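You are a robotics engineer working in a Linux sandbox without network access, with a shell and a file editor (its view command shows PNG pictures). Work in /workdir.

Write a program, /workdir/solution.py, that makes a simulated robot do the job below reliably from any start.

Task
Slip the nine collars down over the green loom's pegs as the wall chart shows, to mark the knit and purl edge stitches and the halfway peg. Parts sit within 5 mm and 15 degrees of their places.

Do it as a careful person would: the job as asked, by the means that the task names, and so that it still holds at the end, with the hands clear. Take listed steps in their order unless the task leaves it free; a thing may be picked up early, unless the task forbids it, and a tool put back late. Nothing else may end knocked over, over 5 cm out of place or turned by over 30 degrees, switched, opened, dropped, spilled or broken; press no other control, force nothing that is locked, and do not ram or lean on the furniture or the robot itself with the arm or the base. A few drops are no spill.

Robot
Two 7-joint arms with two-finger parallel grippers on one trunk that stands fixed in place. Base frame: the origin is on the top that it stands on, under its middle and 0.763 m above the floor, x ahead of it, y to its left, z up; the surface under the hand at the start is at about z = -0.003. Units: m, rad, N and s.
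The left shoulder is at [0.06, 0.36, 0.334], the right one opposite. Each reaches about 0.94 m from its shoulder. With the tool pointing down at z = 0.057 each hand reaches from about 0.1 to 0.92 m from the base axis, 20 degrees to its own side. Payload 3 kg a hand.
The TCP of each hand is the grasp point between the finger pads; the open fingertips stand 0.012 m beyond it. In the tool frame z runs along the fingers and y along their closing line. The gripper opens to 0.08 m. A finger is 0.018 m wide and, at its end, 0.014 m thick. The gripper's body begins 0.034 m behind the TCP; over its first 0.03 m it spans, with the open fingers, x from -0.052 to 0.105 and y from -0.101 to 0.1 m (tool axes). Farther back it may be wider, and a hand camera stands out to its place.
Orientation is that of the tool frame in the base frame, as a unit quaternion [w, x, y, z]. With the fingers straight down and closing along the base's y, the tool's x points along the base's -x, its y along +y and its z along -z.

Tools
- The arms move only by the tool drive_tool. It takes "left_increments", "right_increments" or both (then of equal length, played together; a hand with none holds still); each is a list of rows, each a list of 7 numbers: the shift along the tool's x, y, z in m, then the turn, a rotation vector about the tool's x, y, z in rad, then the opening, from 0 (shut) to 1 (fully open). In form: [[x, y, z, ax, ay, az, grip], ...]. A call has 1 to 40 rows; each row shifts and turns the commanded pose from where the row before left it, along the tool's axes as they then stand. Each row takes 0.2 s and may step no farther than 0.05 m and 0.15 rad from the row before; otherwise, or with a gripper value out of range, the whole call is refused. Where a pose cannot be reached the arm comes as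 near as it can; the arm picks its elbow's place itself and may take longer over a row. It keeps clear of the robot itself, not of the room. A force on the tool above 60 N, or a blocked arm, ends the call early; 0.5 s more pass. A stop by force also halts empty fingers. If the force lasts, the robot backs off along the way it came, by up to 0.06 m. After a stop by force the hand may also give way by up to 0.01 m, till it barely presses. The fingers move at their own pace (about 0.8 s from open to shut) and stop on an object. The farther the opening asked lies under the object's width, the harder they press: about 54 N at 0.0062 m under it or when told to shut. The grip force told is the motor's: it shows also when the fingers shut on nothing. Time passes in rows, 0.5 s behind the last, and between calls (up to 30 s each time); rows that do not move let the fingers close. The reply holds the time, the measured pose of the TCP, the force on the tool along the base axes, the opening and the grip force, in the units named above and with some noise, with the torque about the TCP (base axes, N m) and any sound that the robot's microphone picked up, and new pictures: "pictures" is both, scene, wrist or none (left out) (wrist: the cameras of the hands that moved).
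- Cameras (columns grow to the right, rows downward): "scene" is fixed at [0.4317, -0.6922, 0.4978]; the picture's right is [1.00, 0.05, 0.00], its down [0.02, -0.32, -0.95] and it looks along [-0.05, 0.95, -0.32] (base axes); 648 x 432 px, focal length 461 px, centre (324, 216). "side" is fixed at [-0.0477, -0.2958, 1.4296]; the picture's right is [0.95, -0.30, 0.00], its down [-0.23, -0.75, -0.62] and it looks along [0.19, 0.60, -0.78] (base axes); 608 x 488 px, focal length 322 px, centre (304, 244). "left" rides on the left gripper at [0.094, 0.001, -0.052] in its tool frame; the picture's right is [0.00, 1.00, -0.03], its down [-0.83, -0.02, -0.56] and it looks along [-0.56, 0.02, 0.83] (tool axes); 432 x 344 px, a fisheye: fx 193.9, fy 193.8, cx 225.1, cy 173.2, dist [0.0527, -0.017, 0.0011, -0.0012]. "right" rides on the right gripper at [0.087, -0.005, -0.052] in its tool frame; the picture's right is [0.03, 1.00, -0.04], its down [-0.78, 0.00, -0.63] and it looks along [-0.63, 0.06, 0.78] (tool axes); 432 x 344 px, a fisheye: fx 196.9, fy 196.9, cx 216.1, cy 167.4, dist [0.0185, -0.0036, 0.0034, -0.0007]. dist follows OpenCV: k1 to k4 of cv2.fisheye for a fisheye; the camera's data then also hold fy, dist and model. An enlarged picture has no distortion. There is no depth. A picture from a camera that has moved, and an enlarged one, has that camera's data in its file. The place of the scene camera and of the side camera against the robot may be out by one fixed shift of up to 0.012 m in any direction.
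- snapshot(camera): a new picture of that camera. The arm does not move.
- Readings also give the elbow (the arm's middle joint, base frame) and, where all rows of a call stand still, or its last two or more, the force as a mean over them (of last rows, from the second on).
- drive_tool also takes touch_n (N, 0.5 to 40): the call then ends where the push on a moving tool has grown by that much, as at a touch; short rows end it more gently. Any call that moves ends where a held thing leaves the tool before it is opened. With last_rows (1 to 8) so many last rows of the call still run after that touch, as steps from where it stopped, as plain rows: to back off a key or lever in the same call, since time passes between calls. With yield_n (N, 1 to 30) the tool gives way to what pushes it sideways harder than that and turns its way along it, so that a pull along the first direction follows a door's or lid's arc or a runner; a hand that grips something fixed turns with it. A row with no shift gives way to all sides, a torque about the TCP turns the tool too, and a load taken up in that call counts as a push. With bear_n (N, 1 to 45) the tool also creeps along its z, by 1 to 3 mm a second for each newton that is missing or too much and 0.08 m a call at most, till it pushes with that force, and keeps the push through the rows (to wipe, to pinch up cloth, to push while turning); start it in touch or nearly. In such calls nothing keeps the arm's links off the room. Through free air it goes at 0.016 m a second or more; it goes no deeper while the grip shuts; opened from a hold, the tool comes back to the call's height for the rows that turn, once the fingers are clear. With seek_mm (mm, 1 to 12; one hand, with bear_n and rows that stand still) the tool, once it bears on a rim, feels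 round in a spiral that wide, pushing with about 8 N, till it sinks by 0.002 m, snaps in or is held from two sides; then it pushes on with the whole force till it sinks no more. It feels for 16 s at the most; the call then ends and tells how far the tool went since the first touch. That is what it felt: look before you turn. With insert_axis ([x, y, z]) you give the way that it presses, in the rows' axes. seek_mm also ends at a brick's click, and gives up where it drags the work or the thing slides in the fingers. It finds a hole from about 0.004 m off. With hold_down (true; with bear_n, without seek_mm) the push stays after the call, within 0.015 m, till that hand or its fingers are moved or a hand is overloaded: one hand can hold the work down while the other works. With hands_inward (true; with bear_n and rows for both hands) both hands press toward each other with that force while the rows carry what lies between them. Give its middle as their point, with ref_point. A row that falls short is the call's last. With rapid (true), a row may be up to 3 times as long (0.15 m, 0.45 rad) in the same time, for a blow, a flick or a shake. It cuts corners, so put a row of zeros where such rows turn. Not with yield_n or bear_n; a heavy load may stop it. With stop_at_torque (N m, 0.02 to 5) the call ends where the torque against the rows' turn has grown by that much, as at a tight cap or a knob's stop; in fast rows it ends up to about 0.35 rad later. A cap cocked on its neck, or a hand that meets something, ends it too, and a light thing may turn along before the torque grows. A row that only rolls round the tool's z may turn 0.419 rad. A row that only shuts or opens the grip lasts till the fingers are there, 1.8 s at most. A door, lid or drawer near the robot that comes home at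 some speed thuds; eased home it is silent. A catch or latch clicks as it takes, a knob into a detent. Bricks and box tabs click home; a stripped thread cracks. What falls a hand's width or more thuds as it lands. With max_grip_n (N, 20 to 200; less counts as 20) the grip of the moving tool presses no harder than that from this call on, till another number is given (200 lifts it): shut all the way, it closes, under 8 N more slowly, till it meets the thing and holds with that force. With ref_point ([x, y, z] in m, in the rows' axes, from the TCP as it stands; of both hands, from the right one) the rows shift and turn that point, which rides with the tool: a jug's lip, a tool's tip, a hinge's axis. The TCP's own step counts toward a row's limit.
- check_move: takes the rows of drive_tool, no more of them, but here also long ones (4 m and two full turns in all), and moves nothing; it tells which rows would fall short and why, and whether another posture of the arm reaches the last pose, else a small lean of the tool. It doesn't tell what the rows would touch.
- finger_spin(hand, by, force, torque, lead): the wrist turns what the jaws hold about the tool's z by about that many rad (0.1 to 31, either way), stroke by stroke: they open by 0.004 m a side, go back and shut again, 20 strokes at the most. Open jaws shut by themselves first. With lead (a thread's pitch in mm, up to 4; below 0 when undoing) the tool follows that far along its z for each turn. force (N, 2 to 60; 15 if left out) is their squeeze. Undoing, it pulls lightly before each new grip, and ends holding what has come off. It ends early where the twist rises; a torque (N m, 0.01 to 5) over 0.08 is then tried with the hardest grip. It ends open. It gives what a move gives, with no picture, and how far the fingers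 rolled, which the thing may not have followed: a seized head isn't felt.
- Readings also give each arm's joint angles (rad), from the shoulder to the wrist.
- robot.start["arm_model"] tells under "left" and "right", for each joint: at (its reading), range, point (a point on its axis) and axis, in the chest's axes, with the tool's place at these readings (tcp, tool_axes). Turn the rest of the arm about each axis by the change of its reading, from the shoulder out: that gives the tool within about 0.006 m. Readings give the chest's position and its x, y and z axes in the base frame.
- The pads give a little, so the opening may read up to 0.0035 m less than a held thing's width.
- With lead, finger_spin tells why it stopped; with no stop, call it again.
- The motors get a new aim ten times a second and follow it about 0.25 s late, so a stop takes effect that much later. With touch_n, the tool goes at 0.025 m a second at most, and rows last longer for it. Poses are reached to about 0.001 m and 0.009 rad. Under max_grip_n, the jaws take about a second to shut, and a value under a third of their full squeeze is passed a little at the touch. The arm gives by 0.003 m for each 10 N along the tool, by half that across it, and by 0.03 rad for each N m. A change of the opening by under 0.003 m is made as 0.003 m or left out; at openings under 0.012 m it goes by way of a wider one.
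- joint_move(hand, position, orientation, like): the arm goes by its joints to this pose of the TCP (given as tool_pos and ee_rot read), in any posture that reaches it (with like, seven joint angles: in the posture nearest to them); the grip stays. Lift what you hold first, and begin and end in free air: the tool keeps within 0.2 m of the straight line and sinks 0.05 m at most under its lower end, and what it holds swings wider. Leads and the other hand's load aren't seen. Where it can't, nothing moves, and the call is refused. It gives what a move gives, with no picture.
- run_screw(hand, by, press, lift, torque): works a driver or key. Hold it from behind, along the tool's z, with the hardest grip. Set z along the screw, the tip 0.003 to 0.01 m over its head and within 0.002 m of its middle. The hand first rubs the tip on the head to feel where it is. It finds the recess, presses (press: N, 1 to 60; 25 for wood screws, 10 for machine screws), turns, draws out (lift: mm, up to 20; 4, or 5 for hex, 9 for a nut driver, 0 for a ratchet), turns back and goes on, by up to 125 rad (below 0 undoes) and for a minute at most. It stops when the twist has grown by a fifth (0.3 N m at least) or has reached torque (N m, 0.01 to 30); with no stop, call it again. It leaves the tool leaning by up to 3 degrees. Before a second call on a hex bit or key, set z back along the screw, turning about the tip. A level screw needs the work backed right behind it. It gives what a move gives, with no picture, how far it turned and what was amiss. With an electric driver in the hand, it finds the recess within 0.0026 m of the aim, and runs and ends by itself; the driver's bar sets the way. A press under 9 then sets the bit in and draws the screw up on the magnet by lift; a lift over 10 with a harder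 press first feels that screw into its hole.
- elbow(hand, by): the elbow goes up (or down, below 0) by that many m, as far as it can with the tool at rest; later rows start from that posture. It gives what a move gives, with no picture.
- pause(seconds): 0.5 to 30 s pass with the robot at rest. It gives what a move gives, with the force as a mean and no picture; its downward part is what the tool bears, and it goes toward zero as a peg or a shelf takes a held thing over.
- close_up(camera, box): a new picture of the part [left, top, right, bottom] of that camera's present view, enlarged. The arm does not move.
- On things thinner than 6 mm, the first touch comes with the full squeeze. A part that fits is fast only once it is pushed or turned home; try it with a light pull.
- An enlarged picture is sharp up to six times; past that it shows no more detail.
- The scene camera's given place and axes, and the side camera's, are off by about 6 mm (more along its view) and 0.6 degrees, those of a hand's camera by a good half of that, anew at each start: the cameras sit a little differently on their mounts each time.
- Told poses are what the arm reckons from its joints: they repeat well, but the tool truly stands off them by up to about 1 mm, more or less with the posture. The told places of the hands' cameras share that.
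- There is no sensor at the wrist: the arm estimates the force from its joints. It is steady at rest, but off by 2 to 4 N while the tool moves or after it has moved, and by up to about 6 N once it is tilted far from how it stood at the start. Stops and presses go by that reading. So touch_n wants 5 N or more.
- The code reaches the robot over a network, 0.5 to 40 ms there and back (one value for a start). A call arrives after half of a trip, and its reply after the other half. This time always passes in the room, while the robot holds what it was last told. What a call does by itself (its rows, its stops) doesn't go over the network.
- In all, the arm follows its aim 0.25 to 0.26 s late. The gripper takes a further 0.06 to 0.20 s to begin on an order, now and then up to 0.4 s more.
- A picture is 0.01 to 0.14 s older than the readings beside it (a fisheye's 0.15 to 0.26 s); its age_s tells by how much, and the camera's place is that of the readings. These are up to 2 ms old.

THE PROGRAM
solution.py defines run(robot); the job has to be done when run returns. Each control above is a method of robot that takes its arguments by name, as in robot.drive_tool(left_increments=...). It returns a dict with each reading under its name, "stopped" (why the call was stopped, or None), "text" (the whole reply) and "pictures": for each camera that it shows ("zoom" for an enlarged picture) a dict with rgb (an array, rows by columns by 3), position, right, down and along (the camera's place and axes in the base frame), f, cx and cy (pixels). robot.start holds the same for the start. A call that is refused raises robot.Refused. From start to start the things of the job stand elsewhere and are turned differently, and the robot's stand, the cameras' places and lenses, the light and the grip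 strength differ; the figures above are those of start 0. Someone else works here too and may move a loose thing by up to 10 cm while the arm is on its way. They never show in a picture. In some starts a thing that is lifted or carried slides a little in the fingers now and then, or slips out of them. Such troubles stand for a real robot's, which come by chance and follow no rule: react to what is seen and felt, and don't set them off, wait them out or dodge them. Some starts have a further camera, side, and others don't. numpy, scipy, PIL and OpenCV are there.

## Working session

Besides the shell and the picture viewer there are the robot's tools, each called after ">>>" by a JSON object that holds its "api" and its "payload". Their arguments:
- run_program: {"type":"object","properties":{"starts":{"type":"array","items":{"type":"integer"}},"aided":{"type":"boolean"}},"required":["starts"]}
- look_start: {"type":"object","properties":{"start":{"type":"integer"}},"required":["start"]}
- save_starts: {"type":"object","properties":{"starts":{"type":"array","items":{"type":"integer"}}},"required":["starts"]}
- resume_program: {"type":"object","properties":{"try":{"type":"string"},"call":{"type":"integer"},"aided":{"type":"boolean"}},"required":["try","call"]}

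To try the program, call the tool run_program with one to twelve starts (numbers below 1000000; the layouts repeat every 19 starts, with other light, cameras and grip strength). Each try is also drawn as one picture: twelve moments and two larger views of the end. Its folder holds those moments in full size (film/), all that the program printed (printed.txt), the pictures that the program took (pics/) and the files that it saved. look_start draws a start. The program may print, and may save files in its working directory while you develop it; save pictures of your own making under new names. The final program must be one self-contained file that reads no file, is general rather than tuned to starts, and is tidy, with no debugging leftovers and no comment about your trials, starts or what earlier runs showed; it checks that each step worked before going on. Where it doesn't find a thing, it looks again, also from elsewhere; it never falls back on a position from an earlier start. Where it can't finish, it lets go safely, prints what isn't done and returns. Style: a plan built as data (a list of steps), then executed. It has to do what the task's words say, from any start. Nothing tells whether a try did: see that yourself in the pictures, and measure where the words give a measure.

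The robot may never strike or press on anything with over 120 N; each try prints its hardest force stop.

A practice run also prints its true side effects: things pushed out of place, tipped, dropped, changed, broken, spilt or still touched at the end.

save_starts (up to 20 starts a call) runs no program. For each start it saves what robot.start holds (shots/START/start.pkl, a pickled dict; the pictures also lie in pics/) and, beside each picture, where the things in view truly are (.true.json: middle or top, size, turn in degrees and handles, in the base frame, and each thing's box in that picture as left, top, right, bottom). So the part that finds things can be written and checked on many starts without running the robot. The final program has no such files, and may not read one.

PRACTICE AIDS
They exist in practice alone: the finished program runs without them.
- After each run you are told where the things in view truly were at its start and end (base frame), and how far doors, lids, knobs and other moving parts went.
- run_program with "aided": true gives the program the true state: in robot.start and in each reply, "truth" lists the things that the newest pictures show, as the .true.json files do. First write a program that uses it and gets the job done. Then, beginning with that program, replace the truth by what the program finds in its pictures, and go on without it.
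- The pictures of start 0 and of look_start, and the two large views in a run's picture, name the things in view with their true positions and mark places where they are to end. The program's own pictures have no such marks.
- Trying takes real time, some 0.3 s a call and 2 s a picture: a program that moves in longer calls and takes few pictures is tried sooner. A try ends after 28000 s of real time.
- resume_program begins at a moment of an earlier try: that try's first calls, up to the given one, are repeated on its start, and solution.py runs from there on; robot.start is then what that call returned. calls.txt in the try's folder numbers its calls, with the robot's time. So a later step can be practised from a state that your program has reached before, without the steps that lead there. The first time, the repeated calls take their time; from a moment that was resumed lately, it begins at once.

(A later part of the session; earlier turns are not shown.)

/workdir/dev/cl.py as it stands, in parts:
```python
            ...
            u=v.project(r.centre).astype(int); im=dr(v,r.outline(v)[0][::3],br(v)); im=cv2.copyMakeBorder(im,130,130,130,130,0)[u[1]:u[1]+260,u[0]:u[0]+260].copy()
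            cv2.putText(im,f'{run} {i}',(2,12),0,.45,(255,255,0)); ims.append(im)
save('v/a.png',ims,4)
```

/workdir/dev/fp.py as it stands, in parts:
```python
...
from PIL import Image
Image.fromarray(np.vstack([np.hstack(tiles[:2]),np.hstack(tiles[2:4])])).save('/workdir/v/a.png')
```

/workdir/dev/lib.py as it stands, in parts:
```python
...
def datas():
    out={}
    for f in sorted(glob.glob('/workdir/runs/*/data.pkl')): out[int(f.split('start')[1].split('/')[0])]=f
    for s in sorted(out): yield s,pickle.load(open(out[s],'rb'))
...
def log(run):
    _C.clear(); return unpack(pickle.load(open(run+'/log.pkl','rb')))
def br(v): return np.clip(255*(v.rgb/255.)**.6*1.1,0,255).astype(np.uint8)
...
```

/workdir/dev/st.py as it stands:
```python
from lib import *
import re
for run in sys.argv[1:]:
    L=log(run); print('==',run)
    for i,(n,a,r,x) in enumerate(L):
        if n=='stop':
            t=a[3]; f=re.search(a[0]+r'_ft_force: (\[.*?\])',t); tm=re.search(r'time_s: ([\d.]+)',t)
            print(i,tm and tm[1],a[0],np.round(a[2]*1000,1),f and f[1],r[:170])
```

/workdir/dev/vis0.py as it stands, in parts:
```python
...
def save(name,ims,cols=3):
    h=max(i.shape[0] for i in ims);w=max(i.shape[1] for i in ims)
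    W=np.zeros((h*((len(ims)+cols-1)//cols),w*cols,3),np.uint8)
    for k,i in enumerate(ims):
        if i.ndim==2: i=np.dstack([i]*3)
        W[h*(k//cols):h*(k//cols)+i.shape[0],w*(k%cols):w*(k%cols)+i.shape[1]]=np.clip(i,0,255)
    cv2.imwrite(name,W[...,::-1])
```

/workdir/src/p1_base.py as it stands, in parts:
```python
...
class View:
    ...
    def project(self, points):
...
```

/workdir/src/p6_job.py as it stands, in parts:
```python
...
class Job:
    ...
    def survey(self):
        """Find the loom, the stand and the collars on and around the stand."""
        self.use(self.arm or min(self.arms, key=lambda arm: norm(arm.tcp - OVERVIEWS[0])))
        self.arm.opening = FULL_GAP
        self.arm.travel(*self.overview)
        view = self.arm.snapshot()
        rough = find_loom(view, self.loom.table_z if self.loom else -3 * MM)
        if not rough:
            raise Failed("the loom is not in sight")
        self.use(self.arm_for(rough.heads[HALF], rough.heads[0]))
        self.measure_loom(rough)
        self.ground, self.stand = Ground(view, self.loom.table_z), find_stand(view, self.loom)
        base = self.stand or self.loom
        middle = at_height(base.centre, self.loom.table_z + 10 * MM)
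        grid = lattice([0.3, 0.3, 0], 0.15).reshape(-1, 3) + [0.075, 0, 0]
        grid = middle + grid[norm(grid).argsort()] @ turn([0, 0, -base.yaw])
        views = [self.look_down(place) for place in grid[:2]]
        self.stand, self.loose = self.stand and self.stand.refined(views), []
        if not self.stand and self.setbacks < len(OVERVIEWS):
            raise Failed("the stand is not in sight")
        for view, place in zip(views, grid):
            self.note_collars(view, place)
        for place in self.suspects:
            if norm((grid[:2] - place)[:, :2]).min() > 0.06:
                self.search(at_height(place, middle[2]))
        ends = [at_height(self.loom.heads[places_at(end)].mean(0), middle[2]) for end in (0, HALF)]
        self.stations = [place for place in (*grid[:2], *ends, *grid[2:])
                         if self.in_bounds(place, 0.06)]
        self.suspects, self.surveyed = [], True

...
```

>>> {"api": "run_program", "payload": {"starts": [0,2,5,9,10,13,16,17]}}

```text
start 0: the program ran to its end; ended at 713 s after 533 calls; force stops 0; side effects: none; picture: runs/055_start0/film.png
truly, at the start (base frame, m): serpentine knitting loom middle [0.339, 0.183, 0.013], turned -81.0 degrees; knit peg collar middle [0.226, 0.078, 0.012], turned 89.0 degrees; purl peg collar middle [0.147, 0.13, 0.0], turned -6.0 degrees; knit peg collar middle [0.222, 0.029, 0.012], turned -7.0 degrees; purl peg collar middle [0.184, 0.086, 0.012], turned 100.0 degrees; knit peg collar middle [0.194, 0.048, 0.012], turned 84.0 degrees; purl peg collar middle [0.229, 0.002, 0.012], turned -58.0 degrees; knit peg collar middle [0.186, -0.049, 0.0], turned -114.0 degrees; purl peg collar middle [0.173, -0.02, 0.0], turned 167.0 degrees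; halfway peg collar middle [0.203, -0.013, 0.012], turned 157.0 degrees; bead jar lid middle [0.702, -0.048, 0.086], turned -54.0 degrees; crochet hook middle [0.563, 0.048, -0.001], turned -92.0 degrees; bead jar middle [0.702, -0.048, 0.043], turned -54.0 degrees; crochet hook middle [0.617, 0.095, 0.001], turned -86.0 degrees; notions dish middle [0.706, 0.051, 0.013], turned -81.0 degrees; hook pot middle [0.688, 0.175, 0.041], turned -93.0 degrees
truly, at the end (base frame, m): serpentine knitting loom middle [0.337, 0.184, 0.013], turned -81.0 degrees; knit peg collar middle [0.226, 0.078, 0.012], turned 89.0 degrees; purl peg collar middle [0.147, 0.13, 0.0], turned -6.0 degrees; knit peg collar middle [0.222, 0.029, 0.012], turned -7.0 degrees; purl peg collar middle [0.184, 0.086, 0.012], turned 100.0 degrees; knit peg collar middle [0.194, 0.048, 0.012], turned 84.0 degrees; purl peg collar middle [0.229, 0.002, 0.012], turned -58.0 degrees; knit peg collar middle [0.186, -0.049, 0.0], turned -114.0 degrees; purl peg collar middle [0.173, -0.02, 0.0], turned 167.0 degrees; halfway peg collar middle [0.38, 0.238, 0.011], turned -58.0 degrees; crochet hook middle [0.563, 0.048, -0.001], turned -92.0 degrees; crochet hook middle [0.617, 0.095, 0.001], turned -86.0 degrees; pencil middle [0.636, 0.236, 0.001], turned 12.0 degrees; hook pot middle [0.688, 0.175, 0.041], turned -93.0 degrees; collar stand middle [0.21, 0.029, 0.007], turned -79.0 degrees; lamp remote middle [0.502, -0.137, 0.003], turned -83.0 degrees
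truly, parts that move: lamp key slides from 0 (shut) to 1 (open) mm: -0 at the start, -0 to -0 on the way, -0 at the end; spot key slides from 0 (shut) to 1 (open) mm: -0 at the start, -0 to -0 on the way, -0 at the end; reset key slides from 0 (shut) to 1 (open) mm: -0 at the start, -0 to -0 on the way, -0 at the end; count key slides from 0 (shut) to 1 (open) mm: -0 at the start, -0 to -0 on the way, -0 at the end; yarn scale tare button slides from 0 (shut) to 2 (open) mm: -0 at the start, -0 to -0 on the way, -0 at the end
Setback (halfway collar on peg 69): the collar has moved between the fingers
Setback (halfway collar on peg 69): the loom had to be moved away from the collar
Setback (halfway collar on peg 69): the collar has moved between the fingers
All nine collars are down on their pegs.

start 2: the program ran to its end; ended at 1280 s after 936 calls; force stops 0; side effects: none; picture: runs/055_start2/film.png
truly, at the start (base frame, m): serpentine knitting loom middle [0.354, 0.109, 0.015], turned -84.0 degrees; knit peg collar middle [0.204, 0.004, 0.014], turned 2.0 degrees; purl peg collar middle [0.208, 0.046, 0.014], turned 47.0 degrees; knit peg collar middle [0.25, -0.011, 0.014], turned 67.0 degrees; purl peg collar middle [0.224, -0.115, 0.014], turned 119.0 degrees; knit peg collar middle [0.232, -0.089, 0.014], turned -10.0 degrees; purl peg collar middle [0.202, -0.028, 0.014], turned 152.0 degrees; knit peg collar middle [0.254, -0.069, 0.014], turned -102.0 degrees; purl peg collar middle [0.223, -0.052, 0.014], turned -163.0 degrees; halfway peg collar middle [0.254, -0.044, 0.014], turned 111.0 degrees; leftover yarn middle [0.657, -0.312, 0.016]; bead jar lid middle [0.77, -0.143, 0.086], turned -54.0 degrees; spot key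 middle [0.511, -0.204, 0.01], slid to -0.0 (shut 0.0, open 0.001); lamp key middle [0.516, -0.183, 0.01], slid to -0.0 (shut 0.0, open 0.001); lamp remote middle [0.516, -0.178, 0.003], turned -103.0 degrees; bead jar middle [0.77, -0.143, 0.044], turned -54.0 degrees
truly, at the end (base frame, m): serpentine knitting loom middle [0.353, 0.108, 0.015], turned -84.0 degrees; knit peg collar middle [0.204, 0.004, 0.014], turned 2.0 degrees; purl peg collar middle [0.208, 0.046, 0.014], turned 47.0 degrees; knit peg collar middle [0.25, -0.011, 0.014], turned 67.0 degrees; purl peg collar middle [0.224, -0.115, 0.014], turned 119.0 degrees; knit peg collar middle [0.232, -0.089, 0.014], turned -10.0 degrees; purl peg collar middle [0.202, -0.028, 0.014], turned 152.0 degrees; knit peg collar middle [0.254, -0.069, 0.014], turned -101.0 degrees; purl peg collar middle [0.223, -0.052, 0.014], turned -163.0 degrees; halfway peg collar middle [0.401, 0.164, 0.012], turned 77.0 degrees; crochet hook middle [0.589, 0.018, 0.0], turned -79.0 degrees; crochet hook middle [0.625, 0.009, 0.001], turned -88.0 degrees; pencil middle [0.652, 0.144, 0.001], turned 15.0 degrees; hook pot middle [0.696, 0.08, 0.041], turned -86.0 degrees; collar stand middle [0.236, -0.03, 0.009], turned -83.0 degrees; pattern sheet middle [0.627, 0.309, -0.003], its own corners [[0.535, 0.4, -0.003], [0.572, 0.193, -0.003], [0.718, 0.219, -0.003], [0.681, 0.426, -0.003]], 100% lying open
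truly, parts that move: spot key slides from 0 (shut) to 1 (open) mm: -0 at the start, -0 to -0 on the way, -0 at the end; lamp key slides from 0 (shut) to 1 (open) mm: -0 at the start, -0 to -0 on the way, -0 at the end; yarn scale tare button slides from 0 (shut) to 2 (open) mm: -0 at the start, -0 to -0 on the way, -0 at the end; count key slides from 0 (shut) to 1 (open) mm: -0 at the start, -0 to -0 on the way, -0 at the end; winder spindle turns from 0 (shut) to 360 (open) degrees: 0 at the start, 0 to 0 on the way, 0 at the end
Setback (halfway collar on peg 69): the collar has moved between the fingers
Setback (halfway collar on peg 69): the loom had to be moved away from the collar
Setback (halfway collar on peg 69): the collar does not show between the fingers
Setback (halfway collar on peg 69): the loom had to be moved away from the collar
Setback (halfway collar on peg 69): no loose orange collar is in sight and in reach
Setback (halfway collar on peg 69): no loose orange collar is in sight and in reach
All nine collars are down on their pegs.

start 5: the program ran to its end; ended at 697 s after 520 calls; force stops 0; side effects: none; picture: runs/055_start5/film.png
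truly, at the start (base frame, m): serpentine knitting loom middle [0.35, 0.056, 0.016], turned -89.0 degrees; bead jar lid middle [0.673, -0.23, 0.089], turned -133.0 degrees; bead jar middle [0.673, -0.23, 0.046], turned -133.0 degrees; pencil middle [0.633, 0.071, 0.004], turned -2.0 degrees; leftover yarn middle [0.626, -0.4, 0.018]; lamp key middle [0.518, -0.22, 0.012], slid to -0.0 (shut 0.0, open 0.001); pattern sheet middle [0.63, 0.23, 0.0], its own corners [[0.547, 0.328, 0.0], [0.566, 0.119, 0.0], [0.714, 0.133, 0.0], [0.694, 0.342, 0.0]], 100% lying open; spot key middle [0.499, -0.231, 0.012], slid to -0.0 (shut 0.0, open 0.001); lamp remote middle [0.522, -0.216, 0.006], turned -148.0 degrees; hook pot middle [0.715, -0.009, 0.046], turned -90.0 degrees; crochet hook middle [0.557, -0.053, 0.003], turned -87.0 degrees; notions dish middle [0.682, -0.126, 0.015], turned -82.0 degrees; crochet hook middle [0.604, -0.069, 0.004], turned -93.0 degrees; winder spindle middle [0.665, -0.564, 0.08], turned to 0.0 degrees (shut 0.0, open 360.0); coil stitch marker middle [0.3, -0.026, 0.011], turned -89.0 degrees; yarn cake middle [0.521, -0.603, 0.028], turned 146.0 degrees
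truly, at the end (base frame, m): serpentine knitting loom middle [0.35, 0.056, 0.016], turned -89.0 degrees; knit peg collar middle [0.228, -0.074, 0.015], turned 58.0 degrees; purl peg collar middle [0.211, -0.049, 0.015], turned -34.0 degrees; knit peg collar middle [0.245, -0.057, 0.015], turned -64.0 degrees; purl peg collar middle [0.269, -0.109, 0.015], turned 21.0 degrees; knit peg collar middle [0.186, 0.022, 0.003], turned -50.0 degrees; purl peg collar middle [0.211, -0.016, 0.015], turned -32.0 degrees; knit peg collar middle [0.242, -0.014, 0.015], turned -34.0 degrees; purl peg collar middle [0.226, -0.142, 0.015], turned 115.0 degrees; halfway peg collar middle [0.399, 0.104, 0.014], turned 166.0 degrees; pencil middle [0.633, 0.071, 0.004], turned -2.0 degrees; crochet hook middle [0.557, -0.053, 0.003], turned -87.0 degrees; pattern sheet middle [0.63, 0.23, 0.0], its own corners [[0.547, 0.328, 0.0], [0.566, 0.119, 0.0], [0.714, 0.133, 0.0], [0.694, 0.342, 0.0]], 100% lying open; crochet hook middle [0.604, -0.069, 0.004], turned -93.0 degrees; hook pot middle [0.715, -0.009, 0.046], turned -90.0 degrees; collar stand middle [0.234, -0.075, 0.01], turned -76.0 degrees
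truly, parts that move: lamp key slides from 0 (shut) to 1 (open) mm: -0 at the start, -0 to -0 on the way, -0 at the end; spot key slides from 0 (shut) to 1 (open) mm: -0 at the start, -0 to -0 on the way, -0 at the end; winder spindle turns from 0 (shut) to 360 (open) degrees: 0 at the start, 0 to 0 on the way, 0 at the end; count key slides from 0 (shut) to 1 (open) mm: -0 at the start, -0 to -0 on the way, -0 at the end; yarn scale tare button slides from 0 (shut) to 2 (open) mm: -0 at the start, -0 to -0 on the way, -0 at the end; notions box lid turns from 0 (shut) to 115 (open) degrees: -0 at the start, -0 to -0 on the way, -0 at the end
Setback (halfway collar on peg 69): the collar has moved between the fingers
Setback (halfway collar on peg 69): the collar does not show between the fingers
Setback (halfway collar on peg 69): the loom had to be moved away from the collar
All nine collars are down on their pegs.

start 9: the program ran to its end; ended at 1824 s after 1177 calls; force stops 0; side effects: none; picture: runs/055_start9/film.png
truly, at the start (base frame, m): serpentine knitting loom middle [0.335, 0.245, 0.009], turned -81.0 degrees; knit peg collar middle [0.201, 0.142, 0.008], turned -64.0 degrees; purl peg collar middle [0.254, 0.071, 0.008], turned 17.0 degrees; knit peg collar middle [0.232, 0.145, 0.008], turned 128.0 degrees; purl peg collar middle [0.207, 0.054, 0.008], turned 156.0 degrees; knit peg collar middle [0.216, 0.079, 0.008], turned 124.0 degrees; purl peg collar middle [0.247, 0.105, 0.008], turned 112.0 degrees; knit peg collar middle [0.191, 0.198, 0.008], turned 121.0 degrees; purl peg collar middle [0.161, 0.162, -0.003], turned -78.0 degrees; halfway peg collar middle [0.19, 0.115, 0.008], turned 48.0 degrees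; lamp key middle [0.472, -0.054, 0.004], slid to -0.0 (shut 0.0, open 0.001); bead jar lid middle [0.719, 0.003, 0.08], turned -82.0 degrees; lamp remote middle [0.475, -0.05, -0.003], turned -132.0 degrees; spot key middle [0.458, -0.07, 0.004], slid to -0.0 (shut 0.0, open 0.001); bead jar middle [0.719, 0.003, 0.037], turned -82.0 degrees; crochet hook middle [0.569, 0.191, -0.006], turned -82.0 degrees
truly, at the end (base frame, m): serpentine knitting loom middle [0.335, 0.245, 0.009], turned -82.0 degrees; halfway peg collar middle [0.383, 0.304, 0.007], turned -142.0 degrees; crochet hook middle [0.569, 0.191, -0.006], turned -82.0 degrees; lamp key middle [0.472, -0.054, 0.004], slid to -0.0 (shut 0.0, open 0.001); lamp remote middle [0.475, -0.05, -0.003], turned -132.0 degrees; spot key middle [0.458, -0.07, 0.004], slid to -0.0 (shut 0.0, open 0.001); crochet hook middle [0.623, 0.176, -0.005], turned -92.0 degrees; collar stand middle [0.22, 0.125, 0.003], turned -77.0 degrees; pencil middle [0.598, 0.315, -0.005], turned 11.0 degrees; ring stitch marker middle [0.323, -0.1, -0.008], turned 25.0 degrees; hook pot middle [0.692, 0.242, 0.042], turned -78.0 degrees; notions dish middle [0.721, 0.123, 0.008], turned -81.0 degrees; bead jar middle [0.719, 0.003, 0.037], turned -82.0 degrees; knitted swatch middle [0.358, -0.22, -0.004], its own corners [[0.241, -0.142, -0.004], [0.272, -0.326, -0.004], [0.467, -0.294, -0.004], [0.435, -0.11, -0.004]], 100% lying open; pattern sheet middle [0.597, 0.458, -0.009], its own corners [[0.502, 0.544, -0.009], [0.549, 0.339, -0.009], [0.693, 0.372, -0.009], [0.646, 0.577, -0.009]], 100% lying open; leftover yarn middle [0.682, -0.194, 0.01]
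truly, parts that move: lamp key slides from 0 (shut) to 1 (open) mm: -0 at the start, -0 to -0 on the way, -0 at the end; spot key slides from 0 (shut) to 1 (open) mm: -0 at the start, -0 to -0 on the way, -0 at the end; yarn scale tare button slides from 0 (shut) to 2 (open) mm: -0 at the start, -0 to -0 on the way, -0 at the end; winder spindle turns from 0 (shut) to 360 (open) degrees: 0 at the start, 0 to 0 on the way, 0 at the end; reset key slides from 0 (shut) to 1 (open) mm: -0 at the start, -0 to -0 on the way, -0 at the end; count key slides from 0 (shut) to 1 (open) mm: -0 at the start, -0 to -0 on the way, -0 at the end; winder crank turns from 0 (shut) to 360 (open) degrees: 0 at the start, 0 to 0 on the way, 0 at the end
Setback (halfway collar on peg 69): the collar does not show between the fingers
Setback (halfway collar on peg 69): the loom had to be moved away from the collar
Setback (halfway collar on peg 69): the stand is not in sight
Setback (halfway collar on peg 69): no loose orange collar is in sight and in reach
Setback (halfway collar on peg 69): no loose orange collar is in sight and in reach
Setback (halfway collar on peg 69): no loose orange collar is in sight and in reach
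Setback (halfway collar on peg 69): the loom had to be moved away from the collar
Setback (halfway collar on peg 69): the collar has moved between the fingers
Setback (halfway collar on peg 69): the collar has moved between the fingers
All nine collars are down on their pegs.

start 10: the program ran to its end; ended at 1540 s after 1217 calls; force stops 1, the hardest at 74 N; side effects: remote was pushed out of place; picture: runs/055_start10/film.png
truly, at the start (base frame, m): serpentine knitting loom middle [0.364, 0.027, 0.014], turned -79.0 degrees; knit peg collar middle [0.247, -0.023, 0.013], turned 172.0 degrees; purl peg collar middle [0.247, -0.058, 0.013], turned 85.0 degrees; knit peg collar middle [0.275, -0.054, 0.013], turned 94.0 degrees; purl peg collar middle [0.217, -0.175, 0.0], turned 119.0 degrees; knit peg collar middle [0.253, -0.138, 0.013], turned 146.0 degrees; purl peg collar middle [0.279, -0.123, 0.013], turned 5.0 degrees; knit peg collar middle [0.254, -0.089, 0.013], turned -27.0 degrees; purl peg collar middle [0.262, -0.168, 0.013], turned -39.0 degrees; halfway peg collar middle [0.284, -0.153, 0.013], turned 8.0 degrees; ring stitch marker middle [0.357, -0.317, -0.004], turned -35.0 degrees; ring stitch marker middle [0.33, -0.311, -0.004], turned -28.0 degrees; knitted swatch middle [0.402, -0.44, 0.0], its own corners [[0.282, -0.368, 0.0], [0.322, -0.55, 0.001], [0.515, -0.509, 0.0], [0.475, -0.326, 0.0]], 100% lying open; coil stitch marker middle [0.292, -0.279, -0.004], turned -110.0 degrees; ring stitch marker middle [0.286, -0.344, -0.004], turned -93.0 degrees; oval stitch marker middle [0.279, -0.282, -0.004], turned -81.0 degrees
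truly, at the end (base frame, m): serpentine knitting loom middle [0.368, 0.026, 0.021], turned -80.0 degrees; knit peg collar middle [0.247, -0.023, 0.013], turned 172.0 degrees; purl peg collar middle [0.247, -0.058, 0.013], turned 85.0 degrees; knit peg collar middle [0.275, -0.054, 0.013], turned 94.0 degrees; purl peg collar middle [0.217, -0.175, 0.0], turned 119.0 degrees; knit peg collar middle [0.253, -0.138, 0.013], turned 146.0 degrees; purl peg collar middle [0.279, -0.123, 0.013], turned 5.0 degrees; knit peg collar middle [0.254, -0.089, 0.013], turned -27.0 degrees; purl peg collar middle [0.262, -0.168, 0.013], turned -39.0 degrees; crochet hook middle [0.555, -0.005, -0.002], turned -61.0 degrees; pencil middle [0.616, 0.105, -0.001], turned 21.0 degrees; pattern sheet middle [0.61, 0.249, -0.004], its own corners [[0.511, 0.33, -0.004], [0.567, 0.128, -0.004], [0.71, 0.167, -0.004], [0.653, 0.37, -0.004]], 100% lying open; hook pot middle [0.727, 0.073, 0.047], turned -116.0 degrees; collar stand middle [0.258, -0.094, 0.008], turned -83.0 degrees; lamp remote middle [0.545, -0.158, 0.001], turned -42.0 degrees; crochet hook middle [0.66, -0.095, 0.0], turned -101.0 degrees
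truly, parts that move: yarn scale tare button slides from 0 (shut) to 2 (open) mm: -0 at the start, -0 to -0 on the way, -0 at the end; spot key slides from 0 (shut) to 1 (open) mm: -0 at the start, -0 to -0 on the way, -0 at the end
Setback (halfway collar on peg 69): the collar has moved between the fingers
Setback (halfway collar on peg 69): the fingers do not feel the collar
Setback (halfway collar on peg 69): there is no room to move the loom away from the collar
Setback (halfway collar on peg 69): something lies where the loom was to go
Setback (halfway collar on peg 69): no loose orange collar is in sight and in reach
Setback (halfway collar on peg 69): no loose orange collar is in sight and in reach
Setback (check of the halfway peg): stopped in row 17 (left hand): the arm was blocked (hand on something outside); the commanded pose is now the measured one
Setback (halfway collar on peg 69): no loose orange collar is in sight and in reach
Setback (halfway collar on peg 69): no loose orange collar is in sight and in reach
Setback (halfway collar on peg 69): no loose orange collar is in sight and in reach
Setback (halfway collar on peg 69): no loose orange collar is in sight and in reach
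Setback (halfway collar on peg 69): stopped in row 17 (left hand): the arm was blocked (hand on something outside); the commanded pose is now the measured one
Setback (halfway collar on peg 69): stopped in row 2 (left hand): the force on the tool passed its limit at 74 N (the readings are from after the stop); the commanded pose is now the measured one
Not done: halfway collar on peg 69

start 13: the program ran to its end; ended at 593 s after 465 calls; force stops 0; side effects: none; picture: runs/055_start13/film.png
truly, at the start (base frame, m): serpentine knitting loom middle [0.394, 0.033, 0.012], turned -97.0 degrees; bead jar lid middle [0.683, -0.318, 0.083], turned -137.0 degrees; bead jar middle [0.683, -0.318, 0.041], turned -137.0 degrees; notions dish middle [0.744, -0.219, 0.01], turned -74.0 degrees; lamp key middle [0.492, -0.28, 0.007], slid to -0.0 (shut 0.0, open 0.001); lamp remote middle [0.495, -0.276, 0.0], turned -139.0 degrees; spot key middle [0.475, -0.294, 0.007], slid to -0.0 (shut 0.0, open 0.001); crochet hook middle [0.637, -0.149, -0.002], turned -101.0 degrees; leftover yarn middle [0.646, -0.469, 0.013]; pattern sheet middle [0.707, 0.165, -0.006], its own corners [[0.639, 0.274, -0.006], [0.627, 0.064, -0.006], [0.774, 0.055, -0.006], [0.787, 0.265, -0.006]], 100% lying open; pencil middle [0.688, 0.012, -0.002], turned -1.0 degrees; crochet hook middle [0.59, -0.114, -0.003], turned -101.0 degrees; hook pot middle [0.743, -0.058, 0.043], turned -94.0 degrees; coil stitch marker middle [0.33, -0.044, 0.006], turned -97.0 degrees; winder spindle middle [0.62, -0.626, 0.074], turned to 0.0 degrees (shut 0.0, open 360.0); loom hook middle [0.353, 0.397, 0.0], turned -25.0 degrees
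truly, at the end (base frame, m): serpentine knitting loom middle [0.396, 0.031, 0.012], turned -97.0 degrees; halfway peg collar middle [0.454, 0.073, 0.009], turned -71.0 degrees; pencil middle [0.688, 0.012, -0.002], turned -1.0 degrees; collar stand middle [0.243, -0.066, 0.006], turned -97.0 degrees; crochet hook middle [0.59, -0.114, -0.003], turned -101.0 degrees; pattern sheet middle [0.707, 0.165, -0.006], its own corners [[0.639, 0.274, -0.006], [0.627, 0.064, -0.006], [0.774, 0.055, -0.006], [0.787, 0.265, -0.006]], 100% lying open; loom hook middle [0.353, 0.397, 0.0], turned -25.0 degrees; crochet hook middle [0.637, -0.149, -0.002], turned -101.0 degrees; hook pot middle [0.743, -0.058, 0.043], turned -94.0 degrees; yarn needle middle [0.326, 0.461, -0.004], turned -31.0 degrees; count key middle [0.404, 0.504, 0.011], slid to -0.0 (shut 0.0, open 0.001); row counter middle [0.417, 0.504, 0.002], turned -58.0 degrees; yarn cake middle [0.471, -0.642, 0.021], turned 138.0 degrees; lamp remote middle [0.495, -0.276, 0.0], turned -139.0 degrees
truly, parts that move: lamp key slides from 0 (shut) to 1 (open) mm: -0 at the start, -0 to -0 on the way, -0 at the end; spot key slides from 0 (shut) to 1 (open) mm: -0 at the start, -0 to -0 on the way, -0 at the end; winder spindle turns from 0 (shut) to 360 (open) degrees: 0 at the start, 0 to 0 on the way, 0 at the end; reset key slides from 0 (shut) to 1 (open) mm: -0 at the start, -0 to -0 on the way, -0 at the end; count key slides from 0 (shut) to 1 (open) mm: -0 at the start, -0 to -0 on the way, -0 at the end
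Setback (halfway collar on peg 69): the collar does not show between the fingers
Setback (halfway collar on peg 69): the collar has moved between the fingers
Setback (halfway collar on peg 69): the collar has moved between the fingers
Setback (halfway collar on peg 69): the collar slipped in the fingers
All nine collars are down on their pegs.

start 16: the program ran to its end; ended at 2358 s after 1639 calls; force stops 0; side effects: remote was pushed out of place; picture: runs/055_start16/film.png
truly, at the start (base frame, m): serpentine knitting loom middle [0.416, 0.029, 0.012], turned -96.0 degrees; knit peg collar middle [0.242, -0.026, 0.011], turned 166.0 degrees; purl peg collar middle [0.238, -0.05, 0.011], turned 119.0 degrees; knit peg collar middle [0.206, -0.067, 0.0], turned -14.0 degrees; purl peg collar middle [0.252, -0.083, 0.011], turned -173.0 degrees; knit peg collar middle [0.248, -0.142, 0.011], turned -143.0 degrees; knit peg collar middle [0.276, -0.037, 0.011], turned -128.0 degrees; purl peg collar middle [0.239, -0.11, 0.011], turned 22.0 degrees; halfway peg collar middle [0.279, -0.113, 0.011], turned 142.0 degrees; bead jar lid middle [0.697, -0.313, 0.085], turned -96.0 degrees; spot key middle [0.515, -0.318, 0.009], slid to -0.0 (shut 0.0, open 0.001); lamp key middle [0.51, -0.296, 0.009], slid to -0.0 (shut 0.0, open 0.001); lamp remote middle [0.508, -0.292, 0.002], turned -78.0 degrees; bead jar middle [0.697, -0.313, 0.043], turned -96.0 degrees; crochet hook middle [0.571, -0.159, -0.001], turned -85.0 degrees; leftover yarn middle [0.645, -0.491, 0.015]
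truly, at the end (base frame, m): serpentine knitting loom middle [0.416, 0.03, 0.012], turned -98.0 degrees; knit peg collar middle [0.243, -0.026, 0.011], turned 166.0 degrees; purl peg collar middle [0.238, -0.05, 0.011], turned 119.0 degrees; knit peg collar middle [0.206, -0.067, 0.0], turned -14.0 degrees; purl peg collar middle [0.252, -0.083, 0.011], turned -173.0 degrees; knit peg collar middle [0.248, -0.143, 0.011], turned -143.0 degrees; purl peg collar middle [0.219, 0.013, 0.0], turned -21.0 degrees; knit peg collar middle [0.276, -0.037, 0.011], turned -128.0 degrees; purl peg collar middle [0.239, -0.11, 0.011], turned 22.0 degrees; halfway peg collar middle [0.4, 0.039, 0.001], turned -36.0 degrees; pattern sheet middle [0.702, 0.152, -0.004], its own corners [[0.633, 0.26, -0.004], [0.624, 0.05, -0.004], [0.771, 0.043, -0.004], [0.781, 0.253, -0.004]], 100% lying open; collar stand middle [0.254, -0.08, 0.007], turned -89.0 degrees; loom hook middle [0.368, 0.384, 0.002], turned -15.0 degrees; pencil middle [0.688, -0.026, 0.0], turned 9.0 degrees; crochet hook middle [0.572, -0.158, -0.001], turned -85.0 degrees; crochet hook middle [0.634, -0.14, 0.0], turned -101.0 degrees
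truly, parts that move: spot key slides from 0 (shut) to 1 (open) mm: -0 at the start, -0 to -0 on the way, -0 at the end; lamp key slides from 0 (shut) to 1 (open) mm: -0 at the start, -0 to 0.2 on the way, -0 at the end; notions box lid turns from 0 (shut) to 115 (open) degrees: -0 at the start, -0 to -0 on the way, -0 at the end; count key slides from 0 (shut) to 1 (open) mm: -0 at the start, -0 to -0 on the way, -0 at the end
Setback (halfway collar on peg 69): the collar has moved between the fingers
Setback (halfway collar on peg 69): the collar has moved between the fingers
Setback (halfway collar on peg 69): the loom had to be moved away from the collar
Setback (halfway collar on peg 69): no loose orange collar is in sight and in reach
Setback (halfway collar on peg 69): no loose orange collar is in sight and in reach
Setback (halfway collar on peg 69): no loose orange collar is in sight and in reach
Setback (halfway collar on peg 69): no loose orange collar is in sight and in reach
Setback (halfway collar on peg 69): the loom had to be moved away from the collar
Setback (halfway collar on peg 69): no loose orange collar is in sight and in reach
Setback (halfway collar on peg 69): no loose orange collar is in sight and in reach
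Setback (halfway collar on peg 69): no loose orange collar is in sight and in reach
Setback (halfway collar on peg 69): no loose orange collar is in sight and in reach
Not done: halfway collar on peg 69

start 17: the program ran to its end; ended at 616 s after 488 calls; force stops 0; side effects: none; picture: runs/055_start17/film.png
truly, at the start (base frame, m): serpentine knitting loom middle [0.345, 0.077, 0.01], turned -82.0 degrees; knit peg collar middle [0.248, -0.099, 0.009], turned -108.0 degrees; purl peg collar middle [0.186, -0.062, -0.004], turned -89.0 degrees; knit peg collar middle [0.189, -0.022, -0.004], turned 84.0 degrees; purl peg collar middle [0.246, 0.041, 0.009], turned -142.0 degrees; knit peg collar middle [0.234, -0.045, 0.009], turned -68.0 degrees; purl peg collar middle [0.178, 0.01, -0.004], turned -82.0 degrees; knit peg collar middle [0.261, -0.064, 0.009], turned 151.0 degrees; purl peg collar middle [0.218, 0.017, 0.009], turned 125.0 degrees; halfway peg collar middle [0.233, -0.076, 0.009], turned -120.0 degrees; bead jar lid middle [0.718, -0.166, 0.081], turned -99.0 degrees; bead jar middle [0.718, -0.166, 0.038], turned -99.0 degrees; lamp key middle [0.499, -0.245, 0.004], slid to -0.0 (shut 0.0, open 0.001); lamp remote middle [0.501, -0.24, -0.002], turned -124.0 degrees; spot key middle [0.487, -0.263, 0.004], slid to -0.0 (shut 0.0, open 0.001); pattern sheet middle [0.609, 0.288, -0.008], its own corners [[0.515, 0.375, -0.008], [0.56, 0.17, -0.008], [0.704, 0.202, -0.008], [0.659, 0.407, -0.008]], 100% lying open
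truly, at the end (base frame, m): serpentine knitting loom middle [0.345, 0.076, 0.01], turned -82.0 degrees; knit peg collar middle [0.248, -0.099, 0.009], turned -108.0 degrees; purl peg collar middle [0.186, -0.062, -0.004], turned -89.0 degrees; knit peg collar middle [0.189, -0.022, -0.004], turned 84.0 degrees; purl peg collar middle [0.246, 0.041, 0.009], turned -142.0 degrees; knit peg collar middle [0.234, -0.045, 0.009], turned -68.0 degrees; purl peg collar middle [0.178, 0.01, -0.004], turned -82.0 degrees; knit peg collar middle [0.261, -0.064, 0.009], turned 151.0 degrees; purl peg collar middle [0.153, -0.072, -0.003], turned -95.0 degrees; halfway peg collar middle [0.393, 0.136, 0.007], turned -37.0 degrees; crochet hook middle [0.583, -0.005, -0.005], turned -77.0 degrees; pencil middle [0.634, 0.169, -0.004], turned 8.0 degrees; crochet hook middle [0.623, 0.004, -0.004], turned -67.0 degrees; hook pot middle [0.69, 0.056, 0.037], turned -98.0 degrees; pattern sheet middle [0.609, 0.288, -0.008], its own corners [[0.515, 0.375, -0.008], [0.56, 0.17, -0.008], [0.704, 0.202, -0.008], [0.659, 0.407, -0.008]], 100% lying open; collar stand middle [0.239, -0.039, 0.003], turned -73.0 degrees
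truly, parts that move: lamp key slides from 0 (shut) to 1 (open) mm: -0 at the start, -0 to -0 on the way, -0 at the end; spot key slides from 0 (shut) to 1 (open) mm: -0 at the start, -0 to -0 on the way, -0 at the end
Setback (halfway collar on peg 69): the collar has moved between the fingers
Setback (halfway collar on peg 69): the collar has moved between the fingers
Setback (halfway collar on peg 69): the collar has moved between the fingers
Setback (halfway collar on peg 69): the fingers do not feel the collar
All nine collars are down on their pegs.
```

```bash
cd /workdir/dev && python3 brief.py ../runs/055_start{2,9,10,16}; python3 st.py ../runs/055_start10 | cut -c1-140; cat > ov.py <<'E'
from lib import *
from PIL import Image
tiles=[]
for arg in sys.argv[1:]:
    run,ks=arg.split(':'); L=log('/workdir/runs/'+run)
    E=[(i,e) for i,e in enumerate(L) if e[0]=='find_loom']
    for k in ks.split(','):
        i,e=E[int(k)]; view=e[1][0]; c=E[0][1][2].centre
        u,v=np.meshgrid(np.arange(.38,-.38,-.0012),np.arange(.3,-.24,-.0012))
        P=np.stack([c[0]+v,c[1]+u,np.full(u.shape,0.003)],-1)
        px=view.project(P).astype(np.float32)
        im=cv2.remap(br(view),px[...,0],px[...,1],cv2.INTER_CUBIC)
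        cv2.putText(im,f'{run} {i}',(5,18),0,.6,(255,0,0),2); tiles.append(im)
if len(tiles)%2: tiles.append(tiles[0]*0)
Image.fromarray(np.vstack([np.hstack(tiles[i:i+2]) for i in range(0,len(tiles),2)])).save('/workdir/v/a.png')
E
python3 ov.py 055_start10:3,4 055_start16:2,3 055_start9:3 055_start2:4
```

```text
== ../runs/055_start2 (225, 239)
0 survey 
14 o (254,-44,12) mer3.9 lo0.4,0 g10.8:11.6/22 mh-1.4,-.1,.88 g10.8:10.7/0! DROP [305.36 131.53] >69 [F] mh-4.8,.4,.65 DOWN0.0 lo0.3,-1 
27 survey 
40 oL (308,128,2) mer-21.1 lo0.3,1 g9.0:9.0/1 DOWN0.84 lo0.3,0 
80 MOVE [-16. -40.   0.] lo0.5,-1 g28.1:33.1/58! lo0.2,-0/57N lo0.3,-0/57N 
95 survey 
108 oL (308,127,2) mer3.9 lo0.4,1 g10.8:11.3/2 DOWN0.84 lo0.4,-0 
124 oL (313,134,2) mer3.9 lo0.6,-0 g10.8:11.0/1 DOWN0.84 lo1.0,-0/2N 
138 o (290,182,0) mer4.0 lo1.1,1 g10.8:11.0/4 mh-.7,.0,.98 g10.8:11.0/0! DROP [393.21  48.69] >69 [F] mh-2.7,.0,.27 DOWN0.0 lo0.2,-1 
151 survey 
185 MOVE [ -4.07 111.68   0.  ] lo0.1,1 g28.1:33.1/51! lo1.4,1/50N lo0.7,0/51N 
200 survey 
225 survey 
249 survey 
257 MOVE [ 19.15 -71.79  -0.  ] lo0.3,-0 g28.1:33.1/58! lo0.6,-0/58N lo0.4,-0/58N 
281 oL (392,46,2) mer3.7 lo0.3,-0 g10.8:11.0/3 DOWN0.84 lo1.0,-0/2N 
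294 o (322,-140,1) mer4.0 lo0.2,-0 g10.8:11.0/3 mh.3,.0,.93 >69 mh.2,.0,.99 dr0.7 lo0.3,-0/6N  0:0.5 
== ../runs/055_start9 (217, 299)
0 survey 
14 o (190,115,8) mer3.9 lo0.4,-1 g11.2:11.8/3 mh.2,.0,.94 g11.2:10.8/0! DROP [278.73 261.11] >69 [F] mh5.0,.6,.40 DOWN0.0 lo0.1,1 
27 survey 
60 MOVE [56. 12.  0.] lo0.2,0 g29.0:34.3/27! lo1.1,0/27N lo0.7,1/27N 
75 survey [F] 
82 survey 
116 survey 
151 survey 
186 survey 
195 MOVE [-55.94 -11.06  -0.  ] lo0.7,0 g29.1:34.3/27! lo0.7,-0/27N lo0.4,-0/27N 
235 MOVE [40.51 23.4   0.  ] loom1.9 lo0.4,-1 g29.1:34.3/27! lo0.4,-1/27N lo0.3,-1/26N 
250 survey 
263 oL (282,262,-4) mer4.0 lo0.1,2 STOP  the force on the tool c g11.2:11.5/1 DOWN0.84 lo0.9,0/1N 
279 o (310,27,-5) mer4.0 lo0.3,-0 g11.2:11.4/1 mh-.0,.0,.99 g11.2:11.4/0! DROP [412.99 256.9 ] >69 [F] mh1.3,.6,.68 DOWN0.0 lo0.6,1 
292 survey 
307 o (418,258,0) mer-18.4 [F] lo0.2,0 STOP  the force on the tool c g9.3:9.9/4 mh-2.0,-.6,.85 DOWN0.0 lo0.3,1/3N 
316 survey 
333 o (415,160,-5) mer4.0 lo0.4,1 g11.2:11.5/1 mh.3,.0,.99 >69 mh.4,.0,.89 dr0.1 lo0.4,-0/3N  5:0.5 
349 MOVE [-40.43 -23.93  -0.  ] loom1.9 lo0.2,-0 g29.0:34.3/27! lo0.4,0/27N lo0.3,0/27N 
== ../runs/055_start10 (238, 379)
0 survey 
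14 o (284,-153,13) mer0.0 lo0.5,1 g11.3:11.3/2 mh.2,.0,.99 g11.3:11.3/0! DROP [383.17  25.84] >69 [F] mh-5.0,.3,.47 DOWN0.0 lo0.3,-1 
27 survey 
40 oL (376,26,3) mer-19.1 [F] lo0.8,0 g9.4:9.9/0! g9.0:9.7/0! g9.2:9.5/0! g8.6:8.8/1! 
51 survey (none63) (none66) (none69) 
83 survey 
111 MOVE [ 56. -56.   0.] [F] lo0.6,-0 g29.3:34.4/38! lo1.3,15/37N STOP  the force on the tool c lo0.9,15/37N STOP  the force on the tool c 
128 survey 
160 survey 
189 survey [F] STOP  the arm was blocked (ha 
197 survey 
231 survey 
260 survey 
287 survey 
316 survey [F] STOP  the arm was blocked (ha 
324 survey [F] STOP  the force on the tool p 
== ../runs/055_start16 (243, 451)
0 survey 
14 o (279,-113,11) mer2.6 lo0.5,-0 g9.6:9.5/3 mh.2,.0,.97 g9.6:9.1/0! DROP [462.06   4.65] >69 [F] mh-2.4,.4,.66 DOWN0.0 lo0.2,1 
27 survey 
40 oL (470,-12,8) mer-20.0 lo0.2,0 g7.9:7.3/1 DOWN0.0 lo0.4,1/1N 
52 oL (440,-73,0) mer3.6 lo0.3,-0 g9.6:9.5/3 DOWN0.84 lo0.9,-0/3N 
64 oL (452,-78,0) mer3.7 lo0.3,-1 g9.6:9.1/3 DOWN0.84 lo0.6,-1/4N 
78 o (440,-69,-0) mer4.0 lo0.8,-1 g9.6:9.5/2 mh.2,.0,.97 g9.6:9.1/0! DROP [404.15  38.79] >69 [F] mh-2.1,.5,.72 DOWN0.0 lo0.1,1 
91 survey 
128 MOVE [68. -8.  0.] loom1.3 lo0.3,0 g25.3:29.7/46! lo1.1,0/45N lo0.7,0/45N 
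143 survey 
176 survey (none200) 
206 survey 
235 oL (512,-296,8) mer2.6 lo0.3,3 g9.6:10.1/9 DOWN0.0 lo0.2,1/8N STOP  the force on the tool c 
249 survey 
257 MOVE [-68.74   7.31  -0.  ] lo0.3,0 g25.3:29.7/46! lo0.3,-0/46N lo0.2,-0/46N loom4.3 (none278) (none282) 
296 survey 
327 MOVE [ 67.74 -11.81   0.  ] lo0.2,-0 g25.2:29.7/46! lo0.8,-0/46N lo0.5,-0/46N 
342 survey 
375 survey 
403 survey 
433 survey 
463 survey 
471 MOVE [-67.12  12.23  -0.  ] lo0.0,0 g25.2:29.7/46! lo1.0,0/46N lo0.5,0/45N 
== ../runs/055_start10
124 546.5 left [429.3 -30.4  46.5] [-1.1, 1.8, 1.9] stopped in row 4 (left hand): the force on the tool changed by as much as was asked; the
126 557.1 left [370.1  26.3  46.5] [-0.9, 1.6, 1.0] stopped in row 3 (left hand): the force on the tool changed by as much as was asked; the
196 896.4 left [654.8 160.6 136.8] [-0.1, -0.5, 0.7] stopped in row 17 (left hand): the arm was blocked (hand on something outside); the com
323 1503.1 left [654.2 156.5 136.4] [-0.3, -0.6, -0.4] stopped in row 17 (left hand): the arm was blocked (hand on something outside); the c
332 1538.1 left [688.2  96.2 137.7] [-1.4, 0.5, -1.3] stopped in row 2 (left hand): the force on the tool passed its limit at 74 N (the read
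```

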